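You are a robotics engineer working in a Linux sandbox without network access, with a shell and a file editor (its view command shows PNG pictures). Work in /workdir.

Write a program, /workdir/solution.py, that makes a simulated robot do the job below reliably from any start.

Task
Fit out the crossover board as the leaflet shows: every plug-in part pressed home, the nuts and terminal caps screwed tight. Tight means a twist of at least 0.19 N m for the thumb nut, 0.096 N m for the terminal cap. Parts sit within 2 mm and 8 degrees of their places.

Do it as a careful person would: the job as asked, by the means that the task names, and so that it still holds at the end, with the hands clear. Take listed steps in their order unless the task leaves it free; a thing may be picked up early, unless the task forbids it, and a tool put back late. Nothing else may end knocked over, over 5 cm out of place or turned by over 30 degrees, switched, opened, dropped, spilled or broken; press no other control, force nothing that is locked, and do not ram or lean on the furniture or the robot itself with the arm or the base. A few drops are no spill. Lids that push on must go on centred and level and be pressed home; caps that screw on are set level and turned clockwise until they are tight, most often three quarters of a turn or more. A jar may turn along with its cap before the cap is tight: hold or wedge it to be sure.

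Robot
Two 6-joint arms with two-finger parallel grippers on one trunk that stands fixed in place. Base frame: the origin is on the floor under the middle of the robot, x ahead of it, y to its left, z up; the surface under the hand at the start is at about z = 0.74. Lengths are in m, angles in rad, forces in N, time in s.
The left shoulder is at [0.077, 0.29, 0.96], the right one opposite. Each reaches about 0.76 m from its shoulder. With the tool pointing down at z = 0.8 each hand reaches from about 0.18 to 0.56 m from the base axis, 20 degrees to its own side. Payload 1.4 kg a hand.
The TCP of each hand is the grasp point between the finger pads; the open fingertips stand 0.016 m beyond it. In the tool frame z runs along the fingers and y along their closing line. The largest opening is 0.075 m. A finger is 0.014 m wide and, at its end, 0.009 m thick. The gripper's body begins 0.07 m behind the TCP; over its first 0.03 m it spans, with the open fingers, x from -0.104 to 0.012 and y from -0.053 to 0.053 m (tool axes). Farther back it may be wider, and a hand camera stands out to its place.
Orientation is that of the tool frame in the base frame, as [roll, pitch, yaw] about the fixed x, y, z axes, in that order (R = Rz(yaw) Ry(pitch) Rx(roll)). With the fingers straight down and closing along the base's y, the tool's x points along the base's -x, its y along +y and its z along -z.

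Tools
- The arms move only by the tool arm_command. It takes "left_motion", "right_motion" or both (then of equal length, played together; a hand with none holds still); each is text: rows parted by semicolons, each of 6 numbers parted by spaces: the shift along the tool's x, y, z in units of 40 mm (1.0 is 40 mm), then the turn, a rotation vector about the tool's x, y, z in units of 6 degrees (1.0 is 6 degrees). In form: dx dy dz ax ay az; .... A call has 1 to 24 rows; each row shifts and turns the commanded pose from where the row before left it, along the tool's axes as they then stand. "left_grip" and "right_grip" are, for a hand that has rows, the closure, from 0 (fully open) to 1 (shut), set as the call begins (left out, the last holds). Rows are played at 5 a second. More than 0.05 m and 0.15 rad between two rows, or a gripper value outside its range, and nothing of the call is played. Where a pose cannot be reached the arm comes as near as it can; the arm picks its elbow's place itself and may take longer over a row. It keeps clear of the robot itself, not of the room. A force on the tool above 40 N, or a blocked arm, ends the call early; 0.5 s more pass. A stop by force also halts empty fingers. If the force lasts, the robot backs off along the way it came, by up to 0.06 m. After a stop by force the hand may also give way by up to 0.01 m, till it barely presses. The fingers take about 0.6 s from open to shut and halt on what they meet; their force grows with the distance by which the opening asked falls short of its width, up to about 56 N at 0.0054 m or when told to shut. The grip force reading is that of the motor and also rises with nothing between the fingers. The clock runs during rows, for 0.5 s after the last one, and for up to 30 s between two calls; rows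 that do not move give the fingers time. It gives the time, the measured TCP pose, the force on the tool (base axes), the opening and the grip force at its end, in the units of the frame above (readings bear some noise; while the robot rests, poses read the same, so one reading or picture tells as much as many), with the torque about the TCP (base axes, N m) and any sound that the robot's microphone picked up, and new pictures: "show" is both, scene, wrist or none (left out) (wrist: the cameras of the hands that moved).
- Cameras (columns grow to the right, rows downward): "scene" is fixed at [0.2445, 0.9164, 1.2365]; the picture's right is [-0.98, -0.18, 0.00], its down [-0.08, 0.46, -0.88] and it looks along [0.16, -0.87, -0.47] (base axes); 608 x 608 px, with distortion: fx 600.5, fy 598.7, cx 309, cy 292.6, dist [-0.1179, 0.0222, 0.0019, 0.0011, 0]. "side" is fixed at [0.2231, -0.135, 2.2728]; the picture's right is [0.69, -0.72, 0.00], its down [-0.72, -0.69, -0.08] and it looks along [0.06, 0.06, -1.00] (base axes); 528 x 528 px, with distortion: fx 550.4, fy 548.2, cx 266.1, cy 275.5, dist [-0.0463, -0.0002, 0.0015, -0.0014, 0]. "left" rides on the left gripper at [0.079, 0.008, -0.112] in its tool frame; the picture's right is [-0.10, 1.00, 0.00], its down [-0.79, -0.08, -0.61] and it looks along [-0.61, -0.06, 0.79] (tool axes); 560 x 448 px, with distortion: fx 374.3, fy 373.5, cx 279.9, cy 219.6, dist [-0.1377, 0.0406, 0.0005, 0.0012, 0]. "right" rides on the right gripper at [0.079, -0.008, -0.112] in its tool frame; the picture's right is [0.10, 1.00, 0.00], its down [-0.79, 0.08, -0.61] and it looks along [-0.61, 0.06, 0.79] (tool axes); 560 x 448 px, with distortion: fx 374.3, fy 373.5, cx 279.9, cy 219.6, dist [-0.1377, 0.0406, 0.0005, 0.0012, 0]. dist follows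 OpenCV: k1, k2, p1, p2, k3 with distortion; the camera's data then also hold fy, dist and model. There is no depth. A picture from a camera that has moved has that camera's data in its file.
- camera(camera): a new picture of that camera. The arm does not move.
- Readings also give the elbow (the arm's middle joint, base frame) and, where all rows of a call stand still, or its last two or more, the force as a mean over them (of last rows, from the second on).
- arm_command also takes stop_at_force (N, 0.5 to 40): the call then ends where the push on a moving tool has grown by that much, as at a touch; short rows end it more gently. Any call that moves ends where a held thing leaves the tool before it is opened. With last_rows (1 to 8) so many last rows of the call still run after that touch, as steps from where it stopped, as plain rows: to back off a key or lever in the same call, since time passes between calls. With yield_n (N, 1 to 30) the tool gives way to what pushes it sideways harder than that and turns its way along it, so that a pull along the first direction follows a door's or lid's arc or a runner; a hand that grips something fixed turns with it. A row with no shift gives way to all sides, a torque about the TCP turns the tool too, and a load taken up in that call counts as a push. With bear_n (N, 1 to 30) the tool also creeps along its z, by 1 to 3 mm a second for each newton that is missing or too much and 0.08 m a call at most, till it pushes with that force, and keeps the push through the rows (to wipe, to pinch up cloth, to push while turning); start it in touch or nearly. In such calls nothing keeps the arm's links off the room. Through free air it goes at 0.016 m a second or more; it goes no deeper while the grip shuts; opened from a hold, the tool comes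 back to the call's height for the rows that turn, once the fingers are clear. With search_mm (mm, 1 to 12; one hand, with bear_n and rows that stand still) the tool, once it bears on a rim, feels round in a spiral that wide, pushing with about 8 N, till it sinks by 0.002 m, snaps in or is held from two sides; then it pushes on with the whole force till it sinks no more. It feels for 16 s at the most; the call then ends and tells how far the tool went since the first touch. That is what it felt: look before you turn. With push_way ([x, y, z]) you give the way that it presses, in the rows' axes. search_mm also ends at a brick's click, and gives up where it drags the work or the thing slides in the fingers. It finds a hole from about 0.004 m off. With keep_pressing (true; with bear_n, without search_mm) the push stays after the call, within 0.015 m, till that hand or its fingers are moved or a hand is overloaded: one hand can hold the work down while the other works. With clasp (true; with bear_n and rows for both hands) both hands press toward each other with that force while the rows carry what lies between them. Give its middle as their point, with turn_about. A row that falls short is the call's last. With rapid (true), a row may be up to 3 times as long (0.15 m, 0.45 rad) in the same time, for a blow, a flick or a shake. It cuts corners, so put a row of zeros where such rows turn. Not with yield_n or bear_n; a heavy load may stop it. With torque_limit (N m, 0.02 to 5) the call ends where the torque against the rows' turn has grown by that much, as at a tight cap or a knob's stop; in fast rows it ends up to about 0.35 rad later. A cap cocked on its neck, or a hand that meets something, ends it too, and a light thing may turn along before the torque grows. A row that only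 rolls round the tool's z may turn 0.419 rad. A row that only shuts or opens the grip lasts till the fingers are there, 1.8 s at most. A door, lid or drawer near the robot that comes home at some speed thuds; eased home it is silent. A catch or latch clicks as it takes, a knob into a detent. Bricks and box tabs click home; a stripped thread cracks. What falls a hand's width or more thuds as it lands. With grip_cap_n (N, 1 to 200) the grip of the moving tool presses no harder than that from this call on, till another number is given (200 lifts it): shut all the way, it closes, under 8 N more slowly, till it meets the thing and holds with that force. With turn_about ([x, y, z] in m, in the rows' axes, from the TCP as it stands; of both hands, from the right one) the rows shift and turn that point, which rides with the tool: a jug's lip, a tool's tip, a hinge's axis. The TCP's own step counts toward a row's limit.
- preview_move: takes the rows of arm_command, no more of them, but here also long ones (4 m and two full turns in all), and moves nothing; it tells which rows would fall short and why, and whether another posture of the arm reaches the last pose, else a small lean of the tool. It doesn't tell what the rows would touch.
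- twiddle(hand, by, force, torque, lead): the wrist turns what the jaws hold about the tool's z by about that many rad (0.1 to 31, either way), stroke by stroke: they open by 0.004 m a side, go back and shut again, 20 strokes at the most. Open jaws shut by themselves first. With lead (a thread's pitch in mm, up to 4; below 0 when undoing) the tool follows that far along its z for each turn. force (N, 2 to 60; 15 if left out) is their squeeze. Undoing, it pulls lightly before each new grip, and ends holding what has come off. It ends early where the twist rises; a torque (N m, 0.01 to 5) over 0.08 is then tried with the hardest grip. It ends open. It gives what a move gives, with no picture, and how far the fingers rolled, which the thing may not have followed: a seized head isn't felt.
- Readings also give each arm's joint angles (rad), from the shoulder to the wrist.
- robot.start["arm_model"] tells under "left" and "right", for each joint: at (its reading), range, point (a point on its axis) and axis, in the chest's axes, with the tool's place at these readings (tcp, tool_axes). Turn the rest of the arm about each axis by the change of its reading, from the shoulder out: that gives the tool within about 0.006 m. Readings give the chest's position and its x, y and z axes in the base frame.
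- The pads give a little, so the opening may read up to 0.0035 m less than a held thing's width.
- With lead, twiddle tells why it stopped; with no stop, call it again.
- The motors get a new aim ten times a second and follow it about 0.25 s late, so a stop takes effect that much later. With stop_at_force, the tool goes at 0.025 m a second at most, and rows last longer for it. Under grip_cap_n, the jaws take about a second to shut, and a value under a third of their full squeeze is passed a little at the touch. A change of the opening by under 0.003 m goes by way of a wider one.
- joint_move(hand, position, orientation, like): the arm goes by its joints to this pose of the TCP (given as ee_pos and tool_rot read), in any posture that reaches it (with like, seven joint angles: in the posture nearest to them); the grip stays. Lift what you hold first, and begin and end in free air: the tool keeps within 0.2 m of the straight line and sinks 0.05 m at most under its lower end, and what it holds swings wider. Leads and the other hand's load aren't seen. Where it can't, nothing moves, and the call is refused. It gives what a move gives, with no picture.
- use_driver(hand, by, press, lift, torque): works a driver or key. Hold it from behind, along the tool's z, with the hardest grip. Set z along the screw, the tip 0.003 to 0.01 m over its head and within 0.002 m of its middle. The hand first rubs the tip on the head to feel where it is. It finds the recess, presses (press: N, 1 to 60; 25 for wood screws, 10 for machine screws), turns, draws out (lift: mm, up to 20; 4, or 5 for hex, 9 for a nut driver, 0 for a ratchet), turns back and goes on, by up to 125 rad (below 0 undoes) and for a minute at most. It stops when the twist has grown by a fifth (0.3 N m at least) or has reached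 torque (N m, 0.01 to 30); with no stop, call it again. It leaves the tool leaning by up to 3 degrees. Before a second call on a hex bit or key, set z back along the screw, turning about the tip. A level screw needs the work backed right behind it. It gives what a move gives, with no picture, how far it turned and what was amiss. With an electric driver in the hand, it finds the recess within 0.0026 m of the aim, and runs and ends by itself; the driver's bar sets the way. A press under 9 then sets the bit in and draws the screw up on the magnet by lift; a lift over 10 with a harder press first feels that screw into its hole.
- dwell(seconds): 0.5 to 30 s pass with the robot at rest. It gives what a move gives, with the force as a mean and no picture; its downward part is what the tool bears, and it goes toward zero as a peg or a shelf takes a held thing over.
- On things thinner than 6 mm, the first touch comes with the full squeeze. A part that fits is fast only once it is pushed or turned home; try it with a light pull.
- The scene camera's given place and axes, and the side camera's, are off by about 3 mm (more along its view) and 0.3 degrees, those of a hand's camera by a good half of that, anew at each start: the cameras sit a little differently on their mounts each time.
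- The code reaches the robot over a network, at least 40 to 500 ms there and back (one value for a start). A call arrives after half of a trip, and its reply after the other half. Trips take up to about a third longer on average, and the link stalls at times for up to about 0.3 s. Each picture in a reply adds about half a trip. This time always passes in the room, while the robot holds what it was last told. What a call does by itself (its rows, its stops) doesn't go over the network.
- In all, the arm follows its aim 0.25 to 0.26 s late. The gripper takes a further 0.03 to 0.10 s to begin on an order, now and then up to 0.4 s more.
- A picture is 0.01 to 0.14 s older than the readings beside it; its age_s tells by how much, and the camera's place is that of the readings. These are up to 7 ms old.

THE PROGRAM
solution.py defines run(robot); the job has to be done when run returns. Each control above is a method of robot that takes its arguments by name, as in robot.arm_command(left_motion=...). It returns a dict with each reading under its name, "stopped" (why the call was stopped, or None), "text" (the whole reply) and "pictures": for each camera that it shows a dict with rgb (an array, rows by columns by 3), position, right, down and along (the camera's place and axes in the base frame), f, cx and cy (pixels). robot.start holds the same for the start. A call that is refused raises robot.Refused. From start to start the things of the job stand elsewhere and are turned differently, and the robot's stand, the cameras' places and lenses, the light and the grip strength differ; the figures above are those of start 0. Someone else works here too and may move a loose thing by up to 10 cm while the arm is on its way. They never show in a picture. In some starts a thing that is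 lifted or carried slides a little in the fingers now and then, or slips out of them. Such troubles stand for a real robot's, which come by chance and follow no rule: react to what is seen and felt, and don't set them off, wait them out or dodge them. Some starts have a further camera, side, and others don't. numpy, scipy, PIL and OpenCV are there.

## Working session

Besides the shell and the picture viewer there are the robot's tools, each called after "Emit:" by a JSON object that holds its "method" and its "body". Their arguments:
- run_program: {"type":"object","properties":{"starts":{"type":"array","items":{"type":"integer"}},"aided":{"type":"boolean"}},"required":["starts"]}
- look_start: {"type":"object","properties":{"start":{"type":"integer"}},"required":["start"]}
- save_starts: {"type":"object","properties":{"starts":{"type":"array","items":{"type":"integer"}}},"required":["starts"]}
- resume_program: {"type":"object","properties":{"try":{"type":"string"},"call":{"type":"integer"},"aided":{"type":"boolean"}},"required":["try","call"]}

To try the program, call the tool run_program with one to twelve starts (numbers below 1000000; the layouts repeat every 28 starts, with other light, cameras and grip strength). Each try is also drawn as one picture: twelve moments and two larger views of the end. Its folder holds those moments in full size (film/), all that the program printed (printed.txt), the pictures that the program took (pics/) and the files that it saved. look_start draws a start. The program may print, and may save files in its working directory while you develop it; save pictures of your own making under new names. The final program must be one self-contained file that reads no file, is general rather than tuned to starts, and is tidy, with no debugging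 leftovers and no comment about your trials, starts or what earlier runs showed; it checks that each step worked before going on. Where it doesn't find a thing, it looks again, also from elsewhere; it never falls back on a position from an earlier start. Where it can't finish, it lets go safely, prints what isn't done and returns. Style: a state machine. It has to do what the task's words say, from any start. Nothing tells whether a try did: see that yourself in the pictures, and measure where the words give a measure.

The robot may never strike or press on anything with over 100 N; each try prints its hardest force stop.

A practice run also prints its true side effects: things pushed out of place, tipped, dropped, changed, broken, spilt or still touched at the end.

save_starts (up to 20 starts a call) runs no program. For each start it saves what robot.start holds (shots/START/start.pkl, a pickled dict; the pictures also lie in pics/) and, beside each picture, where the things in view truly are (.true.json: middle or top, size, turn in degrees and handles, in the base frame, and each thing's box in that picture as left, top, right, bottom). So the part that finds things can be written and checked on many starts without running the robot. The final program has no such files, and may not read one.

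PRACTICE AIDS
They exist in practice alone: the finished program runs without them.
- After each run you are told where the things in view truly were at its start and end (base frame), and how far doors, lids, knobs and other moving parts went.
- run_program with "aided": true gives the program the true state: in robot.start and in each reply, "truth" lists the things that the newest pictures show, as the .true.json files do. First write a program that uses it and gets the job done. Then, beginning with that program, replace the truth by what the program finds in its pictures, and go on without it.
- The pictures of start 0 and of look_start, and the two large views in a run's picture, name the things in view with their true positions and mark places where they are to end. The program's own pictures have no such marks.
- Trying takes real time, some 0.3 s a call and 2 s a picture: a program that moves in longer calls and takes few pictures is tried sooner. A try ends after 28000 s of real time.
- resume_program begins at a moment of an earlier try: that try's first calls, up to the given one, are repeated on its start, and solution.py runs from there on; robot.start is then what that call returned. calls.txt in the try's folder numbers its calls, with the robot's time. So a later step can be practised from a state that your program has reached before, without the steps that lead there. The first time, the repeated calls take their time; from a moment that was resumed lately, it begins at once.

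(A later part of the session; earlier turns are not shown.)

```bash
cd /workdir; for s in 26 23 3 5 8; do echo == $s; awk '/LOCATE can/{f=1} f' runs/028_start$s/log.txt | cut -c1-125 | grep -E "roll|touch|!!!|pass|hover|seen|short|pick|took" | head -42; done
```

```text
== 26
    pick left closing [0.64, -0.77, 0.0] z [-0.77, -0.64, 0.0] at [8.7, 7.3, 12.0] down -1.0
    took #59 left [22.0, 22.0] 20.3
      roll (0.6, np.float64(4.5), 'TRUE [-2.9, -3.1, 1.3] yaw -3 tilt 118 vs 118')
      roll (0.57, np.float64(6.0), 'TRUE [-2.3, -3.4, 0.5] yaw 0 tilt 120 vs 120')
    pass closing [0.0, 1.0, 0.0] z [-0.0, 0.0, 1.0] at [0.0, -0.0, -17.8]
    took #71 right [22.0, 22.0] 20.3
    pass closing [1.0, 0.0, 0.0] z [0.0, -0.21, -0.98] at [0.0, 2.6, 12.0]
    took #81 left [22.0, 22.0] 20.6
    hover left learned True trim [0.0, -0.4, 0.2, -0.0, 0.0, -0.0] tool z [-0.0, -0.21, -0.98]
    touch #87 aim [0.0, 0.0, 0.0] got [-0.9, 1.2, 0.2] z 7.3 TRUE [-2.4, -3.3, 0.6] yaw 16 tilt 1 vs 0
    touch #90 aim [0.9, -1.1, -1.2] got [2.9, -1.3, -1.2] z 7.1 TRUE [-2.3, -2.8, 0.8] yaw 17 tilt 0 vs 1
    touch #91 aim [-0.4, -0.7, -1.1] got [-0.5, 0.6, -0.9] z 7.3 TRUE [-2.9, -2.7, 0.6] yaw 17 tilt 1 vs 0
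    touch #94 aim [0.1, -1.3, -0.0] got [-0.6, -0.2, 0.2] z 7.4 TRUE [-2.8, -2.9, 0.5] yaw 17 tilt 1 vs 0
    touch #97 aim [0.9, -1.3, -0.3] got [0.8, -0.7, -0.2] z 6.5 TRUE [-3.2, -3.3, 0.4] yaw 17 tilt 0 vs 0
    touch #100 aim [1.1, 0.1, -0.1] got [1.3, -0.6, -0.1] z 7.1 TRUE [-2.7, -2.4, 0.9] yaw 17 tilt 0 vs 0
    touch #103 aim [0.9, 0.9, -0.0] got [1.1, 0.2, -0.2] z 7.3 TRUE [-2.5, -2.3, 0.7] yaw 17 tilt 0 vs 0
    touch #106 aim [-1.2, -0.8, 0.9] got [-1.2, 0.2, 1.3] z 7.1 TRUE [-2.1, -3.3, 0.8] yaw 16 tilt 1 vs 0
    touch #109 aim [-0.3, -2.3, -0.7] got [0.5, -2.1, -0.8] z 7.4 TRUE [-2.9, -2.9, 0.5] yaw 16 tilt 1 vs 0
    touch #112 aim [0.2, 1.1, -1.2] got [-1.7, 0.8, -1.4] z 7.4 TRUE [-2.7, -2.8, 0.6] yaw 16 tilt 1 vs 0
!!! FIT: the can capacitor does not go in
      roll (0.74, np.float64(15.0), 'TRUE [-1.4, -3.3, 1.6] yaw -1 tilt 73 vs 73')
      roll (0.77, np.float64(13.0), 'TRUE [-1.5, -2.7, 1.8] yaw 0 tilt 69 vs 69')
    hover left learned True trim [0.4, -0.2, 0.0, -0.0, 0.0, -0.0] tool z [-0.05, -0.2, -0.98]
    touch #125 aim [0.0, 0.0, 0.0] got [-0.6, 2.5, 0.1] z 7.3 TRUE [-2.7, -3.6, 0.4] yaw -0 tilt 0 vs 0
    touch #128 aim [0.5, -1.2, -0.1] got [0.4, 0.1, 0.0] z 6.7 TRUE [-2.7, -4.2, -0.0] yaw -0 tilt 0 vs 0
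    seen can ca True 1 0.83 0.57 [0.2, -0.0, -0.0] h 0.0 TRUE [-2.3, -3.1, -0.4] yaw -0 tilt 1 vs 0
== 23
    pick left closing [0.28, 0.96, -0.0] z [-0.94, 0.27, -0.19] at [11.4, -3.3, -6.8] down -0.98
    took #54 left [22.0, 22.0] 20.0
      roll (0.45, np.float64(174.5), 'TRUE [-1.8, 7.6, 0.0] yaw 1 tilt 156 vs 155')
      roll (0.61, np.float64(175.5), 'TRUE [-1.6, 6.6, 1.1] yaw 2 tilt 133 vs 133')
    pass closing [0.98, -0.17, 0.0] z [0.0, 0.0, -1.0] at [0.0, 0.0, 15.3]
    took #74 right [22.0, 22.0] 20.0
    hover right learned True trim [-0.1, 0.3, 0.0, -0.0, -0.0, 0.0] tool z [0.01, 0.02, -1.0]
    touch #79 aim [0.0, 0.0, 0.0] got [0.3, -1.0, 0.0] z 5.6 TRUE [-3.2, 7.2, 1.5] yaw 1 tilt 0 vs 0
    seen can ca True 1 0.78 0.43 [0.3, 0.1, 0.3] h 0.0 TRUE [-3.6, 7.2, 0.1] yaw 1 tilt 0 vs 0
== 3
    pick left closing [0.34, 0.94, 0.0] z [-0.92, 0.34, 0.18] at [10.8, -3.9, -11.3] down -0.98
    took #55 left [22.0, 22.0] 20.2
      roll (0.75, np.float64(169.0), 'TRUE [11.6, -4.5, -2.3] yaw -3 tilt 147 vs 146')
      roll (0.74, np.float64(167.0), 'TRUE [11.6, -2.8, -2.9] yaw -5 tilt 127 vs 127')
    pass closing [-0.98, 0.17, 0.0] z [0.0, 0.0, -1.0] at [0.0, 0.0, 15.3]
    took #73 right [22.0, 22.0] 19.9
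    hover right learned True trim [-0.6, 0.8, -0.0, -0.1, 0.0, -0.0] tool z [-0.0, -0.01, -1.0]
    touch #78 aim [0.0, 0.0, 0.0] got [-1.9, 0.3, 0.2] z 6.6 TRUE [10.2, -5.4, -0.6] yaw 2 tilt 1 vs 0
    touch #81 aim [1.0, -0.0, -0.2] got [-0.2, -0.3, -0.4] z 6.7 TRUE [10.5, -5.9, -0.7] yaw 2 tilt 0 vs 0
    seen can ca True 1 0.75 0.4 [0.3, -0.2, -0.4] h 0.0 TRUE [10.2, -5.2, -2.0] yaw -1 tilt 0 vs 0
== 5
    pick left closing [-0.59, 0.81, 0.0] z [0.76, 0.55, 0.34] at [-9.0, -6.6, -16.9] down -0.94
    took #52 left [22.0, 22.0] 20.2
!!! EXAMINE: a move was stopped in row 7 (left hand): the held thing left the tool; the commanded pose is now the measured on
    short #62 left 6.4 [2.0, -15.0, 1.0, -6.0, -5.0, 6.0]
    pick left closing [1.0, -0.03, 0.0] z [-0.03, -0.94, 0.35] at [0.4, 10.2, -16.6] down -0.94
    took #77 left [22.0, 22.0] 20.2
!!! EXAMINE: the hands cannot meet
!!! EXAMINE: the hands cannot meet
      roll (0.51, np.float64(148.5), 'TRUE [3.0, -6.8, -1.4] yaw -1 tilt 140 vs 140')
      roll (0.62, np.float64(147.5), 'TRUE [2.4, -8.0, -0.3] yaw -1 tilt 78 vs 77')
    pass closing [-0.87, -0.5, 0.0] z [0.0, 0.0, -1.0] at [0.0, 0.0, 18.3]
    took #94 right [22.0, 22.0] 20.1
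    hover right learned True trim [-0.7, 0.6, 0.3, -0.1, -0.0, 0.1] tool z [-0.01, 0.01, -1.0]
    touch #100 aim [0.0, 0.0, 0.0] got [-0.1, 1.0, 0.0] z 6.3 TRUE [2.7, -8.1, 0.2] yaw -1 tilt 1 vs 0
    seen can ca True 1 0.88 0.5 [0.2, 0.1, -0.2] h 0.0 TRUE [2.5, -7.2, -0.5] yaw -1 tilt 1 vs 0
== 8
    pick left closing [0.83, -0.56, 0.0] z [0.56, 0.83, 0.01] at [-6.9, -10.2, -0.1] down -1.0
    took #55 left [22.0, 22.0] 20.2
      roll (0.44, np.float64(2.0), 'TRUE [-0.7, -9.9, -0.6] yaw -2 tilt 156 vs 156')
      roll (0.53, np.float64(2.5), 'TRUE [-1.1, -10.9, 0.8] yaw -2 tilt 153 vs 153')
    pass closing [0.64, 0.77, 0.0] z [0.0, 0.0, -1.0] at [0.0, 0.0, 18.3]
    took #71 right [22.0, 22.0] 20.1
    hover right learned True trim [-0.1, 0.2, -0.5, -0.1, -0.1, -0.0] tool z [0.01, -0.0, -1.0]
    touch #77 aim [0.0, 0.0, 0.0] got [-0.1, 0.3, -0.3] z 6.5 TRUE [-0.8, -10.1, -0.2] yaw -1 tilt 1 vs 0
    seen can ca True 1 0.89 0.42 [-0.0, 0.0, 0.1] h 0.0 TRUE [-0.9, -9.8, 0.4] yaw -1 tilt 0 vs 0
```

```bash
cd /workdir; cut -c1-125 runs/028_start6/log.txt | grep -v "refit\|stock" | head -70
```

```text
#0 t0 cpu0 FIND_BOARD 
    short #13 right 10.2 [-3.0, 6.0, 6.0, 37.0, -3.0, 4.0]
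    anchor #13 right [-3.0, 6.0, 6.0, 37.0, -3.0, 4.0]
!!! FIND_BOARD: an arm has been held up on its way
#15 t31 cpu2 RECOVER 
#16 t33 cpu2 FIND_BOARD 
    anchor #16 right [-2.0, -1.0, -5.0, 204.0, -4.0, -2.0]
!!! FIND_BOARD: an arm has been held up on its way
#44 t100 cpu5 RECOVER 
#45 t101 cpu5 FIND_BOARD 
    anchor #45 right [5.0, 0.0, 3.0, 193.0, -4.0, -8.0]
    short #59 right 7.8 [2.0, -7.0, 6.0, 25.0, 0.0, -3.0]
!!! FIND_BOARD: an arm has been held up on its way
#60 t133 cpu6 RECOVER 
#61 t134 cpu6 FIND_BOARD 
    anchor #61 right [5.0, 16.0, -6.0, 284.0, -5.0, -14.0]
!!! FIND_BOARD: an arm has been held up on its way
#96 t218 cpu8 RECOVER 
#97 t220 cpu8 FIND_BOARD 
    anchor #97 right [-0.0, 5.0, 5.0, 117.0, -5.0, -3.0]
!!! FIND_BOARD: an arm has been held up on its way
#111 t253 cpu10 RECOVER 
#112 t255 cpu10 FIND_BOARD 
    anchor #112 right [-4.0, 4.0, -7.0, 106.0, -5.0, 8.0]
#159 t376 cpu19 LOCATE can capacitor
    measure can capacitor 2 True [92.1, 342.6, -5.7] up [0.37, -0.93, 0.01] score 1.51 rough 
    measure can capacitor 3 True [92.5, 342.8, -5.6] up [-0.17, 0.98, -0.0] score 1.58  
#163 t392 cpu20 PICK 
    pick left closing [-0.98, -0.17, 0.0] z [0.17, -0.98, 0.0] at [-1.3, 7.2, -9.0] down -1.0
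    took #169 left [22.0, 22.0] 20.4
      hold TRUE [9.1, 18.0, -4.3] yaw 1 tilt 90 vs 90
#170 t405 cpu21 EXAMINE 
!!! EXAMINE: the hands cannot meet
#170 t405 cpu21 RECOVER 
#171 t407 cpu21 EXAMINE 
      hold TRUE [22.8, 15.8, -5.3] yaw 3 tilt 132 vs 131
      roll (0.65, np.float64(179.5), 'TRUE [22.7, 15.9, -5.8] yaw 3 tilt 132 vs 132')
      hold TRUE [20.5, 17.6, -5.1] yaw 3 tilt 145 vs 144
      roll (0.59, np.float64(178.0), 'TRUE [19.4, 17.2, -5.0] yaw 2 tilt 145 vs 145')
    examined [-0.2, 0.5, 0.5, 0.2, 1.5, 178.7]
#177 t421 cpu22 DECIDE 
    pass closing [0.17, -0.98, 0.0] z [0.0, 0.0, -1.0] at [0.0, 0.0, 18.3]
      hold TRUE [17.5, 14.2, -6.1] yaw 2 tilt 46 vs 44
    settle #185 [0.3, -0.7, 1.7]
    settle #189 [0.9, 0.6, 2.6]
    took #190 right [22.0, 22.0] 20.2
      hold TRUE [19.8, 13.4, -5.4] yaw 2 tilt 45 vs 45
#192 t446 cpu23 DECIDE 
#192 t446 cpu24 FIT 
      hold TRUE [30.1, 13.4, -5.0] yaw 3 tilt 0 vs 0
    hover right learned True trim [0.6, 1.6, -0.2, -0.0, 0.1, -0.3] tool z [0.01, 0.0, -1.0]
    touch #195 aim [0.0, 0.0, 0.0] got [1.4, -0.3, 0.4] z 6.5 TRUE [31.8, 11.5, -4.1] yaw 3 tilt 0 vs 0
      press False [2.1, 0.6, 0.3] z 5.7 TRUE [32.5, 12.5, -3.3] yaw 3 tilt 0 vs 1
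    touch #198 aim [-0.9, 0.2, 1.4] got [-0.7, 1.8, 1.6] z 6.0 TRUE [31.8, 12.7, -3.5] yaw 2 tilt 1 vs 0
      press False [-0.1, 1.9, 1.7] z 6.1 TRUE [32.3, 12.8, -3.7] yaw 2 tilt 1 vs 0
    touch #201 aim [-0.7, -0.7, 1.4] got [-0.3, -0.3, 1.0] z 5.8 TRUE [33.1, 11.7, -3.4] yaw 2 tilt 1 vs 0
      press False [0.1, -1.0, 1.3] z 5.8 TRUE [32.5, 10.9, -3.3] yaw 2 tilt 1 vs 0
    touch #204 aim [-0.4, -0.3, -0.6] got [1.1, -1.3, -0.6] z 5.6 TRUE [32.5, 10.5, -4.1] yaw 3 tilt 1 vs 0
      press False [1.7, -1.0, -0.3] z 4.5 TRUE [32.1, 11.7, -3.0] yaw 2 tilt 1 vs 0
    touch #207 aim [-0.8, 0.6, 0.8] got [-1.3, 0.3, 1.1] z 6.4 TRUE [32.1, 11.2, -3.9] yaw 2 tilt 0 vs 0
      press False [-0.6, -0.2, 1.2] z 5.8 TRUE [32.8, 10.8, -3.4] yaw 2 tilt 0 vs 0
    touch #210 aim [0.4, 1.0, -0.9] got [3.2, 1.1, -0.9] z 6.7 TRUE [31.7, 10.8, -4.2] yaw 2 tilt 0 vs 0
    touch #211 aim [-1.0, 0.9, -0.9] got [-0.2, 0.3, -0.5] z 6.9 TRUE [31.2, 11.1, -4.4] yaw 3 tilt 0 vs 0
      press False [0.6, 0.5, -0.4] z 5.9 TRUE [32.0, 11.3, -3.4] yaw 2 tilt 0 vs 0
    touch #214 aim [-0.1, 1.6, 0.7] got [-0.2, 2.0, 0.9] z 6.1 TRUE [32.4, 10.9, -3.6] yaw 2 tilt 0 vs 0
      press False [-0.7, 3.5, 0.8] z 5.9 TRUE [31.9, 12.5, -3.4] yaw 2 tilt 0 vs 0
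    touch #217 aim [-1.1, -1.3, 1.0] got [-2.0, -0.8, 0.7] z 6.7 TRUE [30.3, 12.1, -4.3] yaw 2 tilt 0 vs 0
      press False [-1.1, -0.1, 0.7] z 5.9 TRUE [31.3, 12.8, -3.4] yaw 2 tilt 0 vs 0
    touch #220 aim [1.0, 0.4, 0.5] got [1.5, -0.0, 0.5] z 6.6 TRUE [31.9, 11.7, -4.1] yaw 3 tilt 0 vs 0
    #221 ['heard: snap'] 
```

```bash
cd /workdir; ls; ls dev src runs | head -150; wc -l src/*.py; df -h /workdir | tail -1
```

```text
dev
holds.pkl
pics
runs
shots
solution.py
src
start0
dev:
aid.py
ba1.py
base0.py
base1.py
build.py
cam.py
canset.py
cl.py
cs.py
data.py
ed.py
exp1.py
exp10.py
exp11.py
exp12.py
exp2.py
exp3.py
exp4.py
exp5.py
exp6.py
exp7.py
exp8.py
exp9.py
fake.py
harness.py
hold.py
kcal.py
kcal2.py
kcal3.py
kin0.py
lag.py
masks.pkl
meas.py
meas2.py
mont.py
mos.py
only.py
rec.py
replay.py
sdata.py
seq.py
sheet.py
sheet_a.png
sheet_b.png
sheet_c.png
state.py
stats.py
t.png
t1.png
t1.py
t10.py
t11.py
t12.py
t13.py
t14.py
t15.py
t16.py
t17.py
t18.py
t19.py
t2.pkl
t2.png
t2.py
t20.py
t21.py
t22.py
t23.py
t24.py
t3.png
t3.py
t30.py
t31.py
t32.py
t33.py
t34.py
t35.py
t36.py
t37.py
t38.py
t39.py
t4.py
t40.py
t41.py
t42.py
t43.py
t44.py
t45.py
t46.py
t5.py
t50.py
t51.py
t52.py
t53.py
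t54.py
t55.py
t56.py
t57.py
t58.py
t59.py
t6.py
t60.py
t61.py
t62.py
t63.py
t64.py
t65.py
t66.py
t67.py
t68.py
t69.py
t7.py
t8.py
t9.py
t_track.py
trace.py
vdata.py

runs:
002_start1
004_start0
005_start0
005_start1
005_start3
005_start9
006_start0
007_start0
007_start2
007_start7
008_start0
009_start0
009_start7
010_start25
011_start0
012_start14
013_start14
014_start14
015_start0
015_start13
016_start1
016_start10
016_start17
016_start20
016_start24
016_start27
016_start4
016_start51
017_start14
018_start14
019_start14
   135 src/a_geom.py
   139 src/b_model.py
   280 src/c_view.py
    98 src/d_calib.py
    87 src/e_hand.py
   256 src/f_fit.py
    86 src/f_paint.py
    70 src/g_space.py
   252 src/h_rig.py
   197 src/i_move.py
   356 src/j_grasp.py
   254 src/k_see.py
   191 src/l_work.py
   162 src/m_fit.py
   209 src/n_main.py
  2772 total
/dev/vda        252G  2.3G   79G   3% /
```

```bash
cd /workdir; cat src/h_rig.py src/i_move.py
```

```text
from g_space import *
import re


# ----------------------------------------------------------------- the arms

STICTION = np.array([3.0, 7.0, 5.0, 4.0, 4.5, 4.5]) * 1e-3
STIFFNESS = np.array([80, 80, 80, 10, 10, 10.0])
ROW_UNITS = np.repeat([40, 6 * DEG], 3)
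ROW_SHIFT, ROW_TURN = 42.0, 0.135


class Trouble(Exception):
    """A step did not work out."""


class Arm:
    """One arm: its readings, the aim that its motors hold, and what it carries.

    Adrift means that the controller has changed the aim by itself, so that it is only roughly known."""

    def __init__(self, side, calibration, reply):
        self.side, self.calibration = side, calibration
        self.joints = self.aim = inverse(inv(ARM_BASE[side]) @ read_pose(reply, side))
        self.heading = self.sense = np.zeros(6)
        self.trim = np.eye(4)
        self.load = self.clear_opening = None
        self.adrift = False
        self.read(reply)

    def read(self, reply):
        joints = inverse(inv(ARM_BASE[self.side]) @ read_pose(reply, self.side))
        self.sense = np.clip(self.sense + self.heading * np.abs(joints - self.joints) / 0.003, -1, 1)
        self.joints, self.readings = joints, list(reply[self.side + '_joint angles'])
        self.opening = 1000 * reply[self.side + '_grip_width']
        self.squeeze = reply[self.side + '_grasp_force']
        self.force = np.array(reply.get(self.side + '_mean force', reply[self.side + '_wrist_force']), float)

    def aim_through(self, aims):
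        """The rows of arm_command that take the motors through these aims."""
        aims = np.vstack([self.aim, aims])
        for step in np.diff(aims, axis=0):
            self.heading = np.where(np.abs(step) > 0.0005, np.sign(step), self.heading)
        self.aim = aims[-1]
        poses = forward(aims)
        rows = untwist(inv(poses[:-1]) @ poses[1:]) / ROW_UNITS
        return ';'.join(' '.join(f'{value:.6f}' for value in row) for row in rows)

    @property
    def pose(self):
        return self.calibration.tool(self.side, self.joints, self.sense) @ self.trim

    @property
    def has_lost_load(self):
        return bool(self.load) and self.opening < 4

    @property
    def mount(self):
        return self.calibration.arms[self.side]['mount']

    @property
    def hand(self):
        return Hand(self.pose, self.opening)

    def solve(self, pose):
        return self.calibration.joints(self.side, pose @ inv(self.trim))

    def tool(self, joints):
        return self.calibration.tool(self.side, joints)

    def links(self, joints):
        balls = link_balls(self.calibration.true_joints(self.side, joints))
        balls[..., :3] = apply(self.calibration.arms[self.side]['origin'], balls[..., :3])
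        return balls

    def balls(self, joints, opening=None):
        """The whole arm, with what it carries, as balls."""
        hand = hand_balls(self.opening if opening is None else opening)
        if self.load:
            hand = np.vstack([hand, place_balls(self.load.in_hand, part_balls(self.load.kind))])
        return np.concatenate([self.links(joints), place_balls(self.tool(joints), hand)], -2)

    def can_take(self, joints, room=0.05):
        """Whether the joints are in range, with the hand clear of its own arm."""
        fine = joint_room(joints) > room
        links = link_balls(joints[fine])
        fine[fine] = ((ball_gaps(place_balls(forward(joints[fine]), BODY_BALLS[[0, 2, -1]]), links[:, :6]) > 5)
                      & (links[:, 6, 0] * np.cos(joints[fine][:, 0]) + links[:, 6, 1] * np.sin(joints[fine][:, 0]) > 90))
        return fine

    def strain(self, joints, point, force, torque=(0, 0, 0)):
        """How far beyond the joints the motors have to aim for a force (N) at a point of the tool, and a torque (N m)."""
        poses = self.tool(joints[..., None, :] + 1e-4 * np.vstack([np.zeros(6), np.eye(6)])) @ shift(point)
        moves = untwist(inv(poses[..., :1, :, :]) @ poses[..., 1:, :, :]) / 1e-4
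        axes = np.swapaxes(poses[..., 0, :3, :3], -1, -2)
        wrench = np.concatenate([axes @ np.multiply(force, 1e-3)[..., None], axes @ np.asarray(torque, float)[..., None]], -2)
        return (moves @ wrench)[..., 0] / STIFFNESS

    def sag(self, joints):
        """How far beyond the joints the motors have to aim to bear what the hand holds."""
        if not (self.load and self.load.kind.weight):
            return 0 * joints
        return self.strain(joints, self.load.in_hand[:3, 3], self.load.kind.weight * EZ)

    @property
    def slack(self):
        """By how much friction, or a touch, keeps the joints from the aim."""
        return self.aim - self.joints - self.sag(self.joints)

    def aims(self, path):
        """Aims that draw the joints along the path in spite of their friction and their load."""
        slack, aims = np.clip(self.slack, -2 * STICTION, 2 * STICTION), []
        for joints, step in zip(path, np.diff(np.vstack([self.joints, path]), axis=0)):
            slack = np.clip(slack + 1.5 * step, np.minimum(slack, -STICTION), np.maximum(slack, STICTION))
            aims.append(joints + slack)
        return np.array(aims) + self.sag(path)


def pace(paths, speed=1.0):
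    """Dense joint paths of any lengths as rows of one length that start and end gently."""
    fine = np.linspace(0, 1, 100)

    def at(path, shares):
        return np.stack([np.interp(shares, np.linspace(0, 1, len(path)), column) for column in path.T], -1)

    effort = 1e-6
    for path in paths.values():
        poses = forward(at(path, fine))
        steps = untwist(inv(poses[:-1]) @ poses[1:])
        effort = np.maximum(effort, np.maximum(norm(steps[:, :3]) / ROW_SHIFT, norm(steps[:, 3:]) / ROW_TURN))
    spent = np.concatenate([[0], np.cumsum(effort)])
    count = int(spent[-1] / speed * 1.1 + 1.7)
    weights = np.minimum(1, 0.5 * np.minimum(np.arange(count) + 1.2, count - np.arange(count)))
    shares = np.interp(np.cumsum(weights) / weights.sum() * spent[-1], spent, fine)
    return {key: at(path, shares) for key, path in paths.items()}


class Rig:
    """Both arms, moved and read in the board frame."""

    def __init__(self, robot):
        self.robot = robot
        self.calibration = Calibration()
        self.sounds = []
        self.arms = [Arm(side, self.calibration, robot.start) for side in SIDES]

    def other(self, arm):
        return self.arms[1 - self.arms.index(arm)]

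    def call(self, tool, **arguments):
        reply = getattr(self.robot, tool)(**arguments)
        for arm in self.arms:
            arm.read(reply)
        self.sounds += re.findall(r'\w+', ' '.join(re.findall('heard:(.*)', reply['text'])))
        return reply

    def play(self, aims, grips=None, hold=0, show='none', **options):
        """Send the motors through the aims; grips are openings in mm. Only a torque limit may end the move early."""
        aims = {arm: np.vstack([rows] + [rows[-1:]] * hold) for arm, rows in aims.items()}
        count = len(next(iter(aims.values())))
        for first in range(0, count, 24):
            arguments = {arm.side + '_grip': float(np.clip(1 - opening / OPEN, 0, 1)) for arm, opening in (grips or {}).items()}
            before = {arm: arm.aim for arm in aims}
            for arm, rows in aims.items():
                arguments[arm.side + '_motion'] = arm.aim_through(rows[first:first + 24])
            try:
                reply = self.call('arm_command', show=show if first + 24 >= count else 'none', **arguments, **options)
            except self.robot.Refused as refusal:
                for arm in aims:
                    arm.aim = before[arm]
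                raise Trouble(f'a move was refused: {refusal}')
            for arm in aims:
                arm.adrift |= bool(reply['stopped']) or f'{arm.side} hand out of reach' in reply['text']
            if reply['stopped']:
                for arm in aims:
                    arm.aim = arm.joints.copy()
                if not ('torque_limit' in options and any(why in reply['stopped'] for why in ('torque grew', 'left the tool'))):
                    raise Trouble('a move was ' + reply['stopped'])
                break
        if any(arm.has_lost_load for arm in self.arms):
            raise Trouble('the part has slipped out of the fingers')
        return reply

    def anchor(self, arm):
        """Give an arm that is adrift, and in free air, a known aim again."""
        if arm.adrift:
            aim = arm.joints + arm.sag(arm.joints)
            pose = ARM_BASE[arm.side] @ forward(aim)
            try:
                self.call('joint_move', hand=arm.side, position=(pose[:3, 3] / 1000).tolist(), like=arm.readings,
                          orientation=Rotation.from_matrix(pose[:3, :3]).as_euler('xyz').tolist())
                arm.aim, arm.adrift = aim, False
            except self.robot.Refused:
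                arm.aim = aim + np.clip(arm.slack, -2 * STICTION, 2 * STICTION)

    def follow(self, paths, speed=1.0, **options):
        """Move the arms together along joint paths."""
        rows = pace({arm: np.vstack([arm.joints, path]) for arm, path in paths.items()}, speed)
        return self.play({arm: arm.aims(path) for arm, path in rows.items()}, **options)

    def press(self, arm, point, force, torque=(0, 0, 0), rows=3, **options):
        """Stay put, and build up a force at a point of the tool, and a torque."""
        goal = arm.joints + arm.strain(arm.joints, point, force, torque)
        return self.play({arm: np.linspace(arm.aim, goal, rows + 1)[1:]}, hold=2, **options)

    def line(self, arm, pose):
        path = arm.solve(between(arm.pose, pose, 8))
        if joint_room(path).min() < -0.02:
            raise Trouble('a pose is out of reach')
        return path

    def slide(self, arm, pose, speed=0.3, **options):
        """Move the tool on a straight line."""
        return self.follow({arm: self.line(arm, pose)}, speed, **options)

    def settle(self, arm, pose):
        """Nudge the fingertips, by a few mm at a time, to where the tool pose puts them; returns the miss that is left."""
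        for allowed in (1, 1, 1.5, 3, np.inf):
            miss = apply(pose, FINGER_TIP * EZ) - apply(arm.pose, FINGER_TIP * EZ)
            if norm(miss) < allowed:
                return miss
            step = arm.solve(shift(0.8 * miss / max(norm(miss) / 4, 1)) @ arm.pose) - arm.solve(arm.pose)
            against = np.clip(arm.slack, -STICTION, STICTION) * (arm.slack * step < 0)
            self.play({arm: (arm.aim + step - against)[None]}, hold=1)

    def grip(self, arm, opening, **options):
        return self.play({arm: arm.aim[None]}, {arm: opening}, **options)

    def view(self, arm, picture):
        view = View(picture, arm.pose @ arm.mount)
        view.free = hand_mask(view, arm.mount, arm.opening + 2 * bool(arm.load))
        view.cover(np.vstack([arm.links(arm.joints)[:6], self.other(arm).balls(self.other(arm).joints)]))
        view.hands = [each.hand for each in self.arms]
        return view

    def learn(self, arm, view, solids):
        """Look for the board in a fresh view; where it shows, improve the calibration and the view's pose."""
        calibration, side = self.calibration, arm.side
        if view.sees(view.project(PRINT_LINES[:, 2])).sum() < 14:
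            return False
        found = track_board(view, solids, np.clip(2 * calibration.doubt(side, arm.joints), 1.5, 8))
        if found is None:
            return False
        pose, information = found[:2]
        calibration.add(side, arm.joints, arm.sense, pose, information)
        calibration.fit(1)
        expected = calibration.camera(side, arm.joints, arm.sense) @ PIVOT
        gain = np.linalg.solve(information + np.linalg.inv(3 * calibration.MISFIT), information)
        view.pose = expected @ twist(gain @ untwist(inv(expected) @ pose @ PIVOT)) @ inv(PIVOT)
        arm.trim = inv(calibration.tool(side, arm.joints, arm.sense)) @ view.pose @ inv(arm.mount)
        view.hands = [each.hand for each in self.arms]
        return True
from h_rig import *
from itertools import islice


# ------------------------------------------------------- moving about the bench

PARKED = {side: inverse(inv(ARM_BASE[side]) @ downward([290, 440 * sign, 1000], 0.3 * sign))
          for side, sign in zip(SIDES, (1, -1))}
TRAVEL_GAP = 14.0


class NoWay(Trouble):
    """The arms cannot get to where they are wanted."""


class Part:
    """A part, with its pose on the bench or in a hand.

    The score tells how well pictures bear the pose out; rough means that only its whereabouts are known."""

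    def __init__(self, kind, pose, score=0.0, rough=False):
        self.kind, self.pose, self.score, self.rough = kind, pose, score, rough
        self.sure = self.pins_known = False
        self.in_hand = self.place = None
        self.failures = 0

    @property
    def upright(self):
        return self.pose[2, 2] > 0.9

    @property
    def solids(self):
        kind = self.kind
        if self.rough:
            return [Solid(shift(self.pose[:3, 3]), [norm(kind.half[1:]) + 3] * 2 + [kind.half.max() + 5], True)]
        body = Solid(self.pose, kind.half, kind.round)
        if not kind.pitch or self.place:
            return [body]
        pins = self.pose @ shift([0, 0, -kind.half[2] - PIN_LENGTH / 2])
        return [body, Solid(pins, [1, kind.pitch / 2 + 1, PIN_LENGTH / 2])]


class Mover(Rig):
    """The rig, with what it knows of the things around it."""

    def __init__(self, robot):
        super().__init__(robot)
        self.parts = []
        self.backdrop = [BACK_OF_BENCH]
        self.random = np.random.default_rng(0)

    def things(self, skip=None):
        """What stands on the board and the table."""
        return FITTINGS + [solid for part in self.parts if part is not skip and part.in_hand is None for solid in part.solids]

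    def obstacles(self, skip=None):
        beam = Solid(self.calibration.arms['base'] @ BEAM.pose, BEAM.half)
        return [TABLE_TOP, beam] + self.backdrop + BOARD + RAILS + self.things(skip)

    def room(self, arm, joints, opening=None, skip=None):
        """How far the arm keeps from the obstacles at each set of joint angles."""
        return gaps(arm.balls(joints, opening)[..., 1:, :], self.obstacles(skip))

    @staticmethod
    def room_between(a, a_joints, b, b_joints):
        """How far two arms keep from each other."""
        a_balls, b_balls, links = a.balls(a_joints), b.balls(b_joints), len(LINK_BALLS) + 2
        return np.min([hand_gaps(a_balls, b.tool(b_joints), b.opening), hand_gaps(b_balls, a.tool(a_joints), a.opening),
                       ball_gaps(a_balls[..., :links, :], b_balls[..., :links, :]) - 10], 0)

    def backed(self, arm, joints, back):
        return np.clip(self.calibration.joints(arm.side, arm.tool(joints) @ shift([0, 0, -back])), JOINT_LOW, JOINT_HIGH)

    def raised(self, arm, joints, height):
        lifted = self.calibration.joints(arm.side, shift([0, 0, height]) @ arm.tool(joints))
        return lifted if joint_room(lifted) > 0.02 else np.clip(joints + np.array([0, -1.5, 1, 0, 0, 0]) * height / 400,
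                                                                JOINT_LOW + 0.03, JOINT_HIGH - 0.03)

    def routes(self, arm, goal, opening=None):
        """Joint paths to the goal that keep clear of the obstacles, the plainest first."""
        start = arm.joints
        leave, arrive = self.backed(arm, start, 60), self.backed(arm, goal, 60)
        detours = [[], [arrive], [leave], [leave, arrive]]
        for height in (50, 110):
            up, over = self.raised(arm, start, height), self.raised(arm, goal, height)
            detours += [[self.raised(arm, (start + goal) / 2, height)], [up], [over], [up, over]]
        detours += [[leave, PARKED[arm.side], arrive], [up, PARKED[arm.side], over]]
        detours += [[up, (up + over) / 2 + self.random.normal(0, 0.4, 6), over] for _ in range(25)]
        for detour in detours:
            path = interpolate([start] + detour + [goal])
            if arm.can_take(path[2:-2], -0.03).all():
                room = self.room(arm, path, opening)
                if keeps_clear(room, TRAVEL_GAP):
                    yield path

    def travel(self, goals, grips=None, **options):
        """Take one arm or both to joint angles; an arm without a goal makes way if it has to."""
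        grips = grips or {}
        goals = {arm: goals.get(arm, arm.joints) for arm in self.arms} | goals
        moving = [arm for arm in self.arms if goals[arm] is not arm.joints]
        openings = {arm: max(arm.opening, grips.get(arm, 0)) for arm in self.arms}
        paths = {arm: next(self.routes(arm, goals[arm], openings[arm]), None) for arm in moving}
        if any(path is None for path in paths.values()):
            raise NoWay('there is no clear way')
        if not self.pass_each_other(paths):
            idle = self.other(moving[0]) if len(moving) == 1 else None
            aside = {idle: next(self.routes(idle, PARKED[idle.side]), idle.joints[None])} if idle else {}
            if not (idle and self.pass_each_other(paths | aside)):
                return self.travel_in_turn({arm: goals[arm] for arm in moving}, grips, **options)
            paths |= aside
        return self.run_paths(paths, grips, **options)

    def run_paths(self, paths, grips=None, **options):
        for arm in paths:
            self.anchor(arm)
            arm.trim = np.eye(4)
        reply = self.follow(paths, grips={arm: grips[arm] for arm in grips or {} if arm in paths}, hold=1, **options)
        for arm, path in paths.items():
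            miss = norm((forward(arm.joints) - forward(path[-1]))[:3, 3])
            arm.adrift |= miss > 10
            if miss > 20:
                raise Trouble('an arm has been held up on its way')
        return reply

    def pass_each_other(self, paths):
        rows = pace({arm: paths.get(arm, np.array([arm.joints] * 2)) for arm in self.arms}, 0.6)
        a, b = (np.vstack([arm.joints, rows[arm]]) for arm in self.arms)
        return keeps_clear(self.room_between(self.arms[0], a, self.arms[1], b), 20)

    def travel_in_turn(self, goals, grips, **options):
        """Park whichever arm is in the way, then move one arm after the other."""
        waiting, reply = list(goals), None
        unparked = [arm for arm in self.arms[::-1] if arm not in goals] + waiting[::-1]
        while waiting:
            moves = [(arm, goals[arm], waiting) for arm in waiting] + [(arm, PARKED[arm.side], unparked) for arm in unparked]
            for arm, goal, queue in moves:
                others = [each for each in waiting if each is not arm]
                blocked = self.room_between(arm, goal, self.other(arm), self.other(arm).joints) < 2
                if blocked or (queue is unparked and arm in goals and arm not in waiting):
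                    continue
                routes = islice(self.routes(arm, goal, max(arm.opening, grips.get(arm, 0))), 14)
                path = next((path for path in routes if self.pass_each_other({arm: path})), None)
                if path is not None:
                    last = queue is waiting and not others
                    reply = self.run_paths({arm: path}, grips, **(options if last else {}))
                    queue.remove(arm)
                    break
            else:
                raise NoWay("the arms are in each other's way")
        return reply

    def picture(self, camera, reply=None):
        """The camera's picture in the reply, or else a new one."""
        return (reply or {}).get('pictures', {}).get(camera) or self.robot.camera(camera=camera)['pictures'][camera]

    def look(self, arm, reply=None):
        view = self.view(arm, self.picture(arm.side, reply))
        carried = [Solid(each.pose @ each.load.in_hand, each.load.kind.half + 2, each.load.kind.round)
                   for each in self.arms if each.load]
        self.learn(arm, view, self.things() + carried + [self.other(arm).hand] * self.are_close())
        return view

    def are_close(self):
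        return bool(norm(self.arms[0].pose[:3, 3] - self.arms[1].pose[:3, 3]) < 330)

    def viewpoints(self, arm, target, distances=(180, 240), elevations=(55, 88), apart_from=(), aims=(2, 19), count=1):
        """Joint angles at which the hand's camera has the target ahead of its fingers, the nearest first."""
        draw = lambda low, high: self.random.uniform(low, high, 3000)
        bearing = turn(2, draw(-np.pi, np.pi)) @ turn(1, (90 + draw(*elevations)) * DEG)
        cameras = (shift(target) @ bearing @ shift(-draw(*distances)[:, None] * EZ) @ turn(2, draw(-np.pi, np.pi))
                   @ turn(0, -draw(*aims) * DEG))
        joints = self.calibration.joints(arm.side, cameras @ inv(arm.mount))
        cost = norm((joints - arm.joints) * [2, 2, 1.5, 1, 1, 0.7]) + 0.004 * norm(cameras[:, :3, 3] - target)
        cost += 2 * np.maximum(0.6 + (cameras @ inv(arm.mount))[:, 2, 2], 0)
        for view in apart_from:
            cost += 6 * np.maximum(0.55 - norm(unit(view.eye - target) + bearing[:, :3, 2]), 0)
        order = np.flatnonzero(arm.can_take(joints, 0.06))
        order, found = order[np.argsort(cost[order])], []
        for batch in (order[:8], order[8:80]):
            if len(batch) and len(found) < count:
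                found += list(joints[batch[self.room(arm, joints[batch], None if arm.load else OPEN) > 20]])
        return found[:count]

    def look_from(self, arm, joints):
        return self.look(arm, self.go_alone(arm, joints, None if arm.load else OPEN))

    def go_alone(self, arm, joints, opening=None):
        """Take an arm to joint angles and a picture from there, with the other arm out of the way."""
        idle = self.other(arm)
        goals = {arm: joints} | ({idle: PARKED[idle.side]} if np.abs(idle.joints - PARKED[idle.side]).max() > 0.1 else {})
        return self.travel(goals, {arm: opening} if opening else {}, show='wrist' if len(goals) == 1 else 'none')


def keeps_clear(room, gap):
    """Whether a path keeps the gap, or near its ends at least no less than the ends themselves."""
    steps = np.arange(len(room))
    return bool(np.all(room >= np.minimum(gap, np.minimum(room[0] + steps, room[-1] + steps[::-1]) - 1.5)))
```

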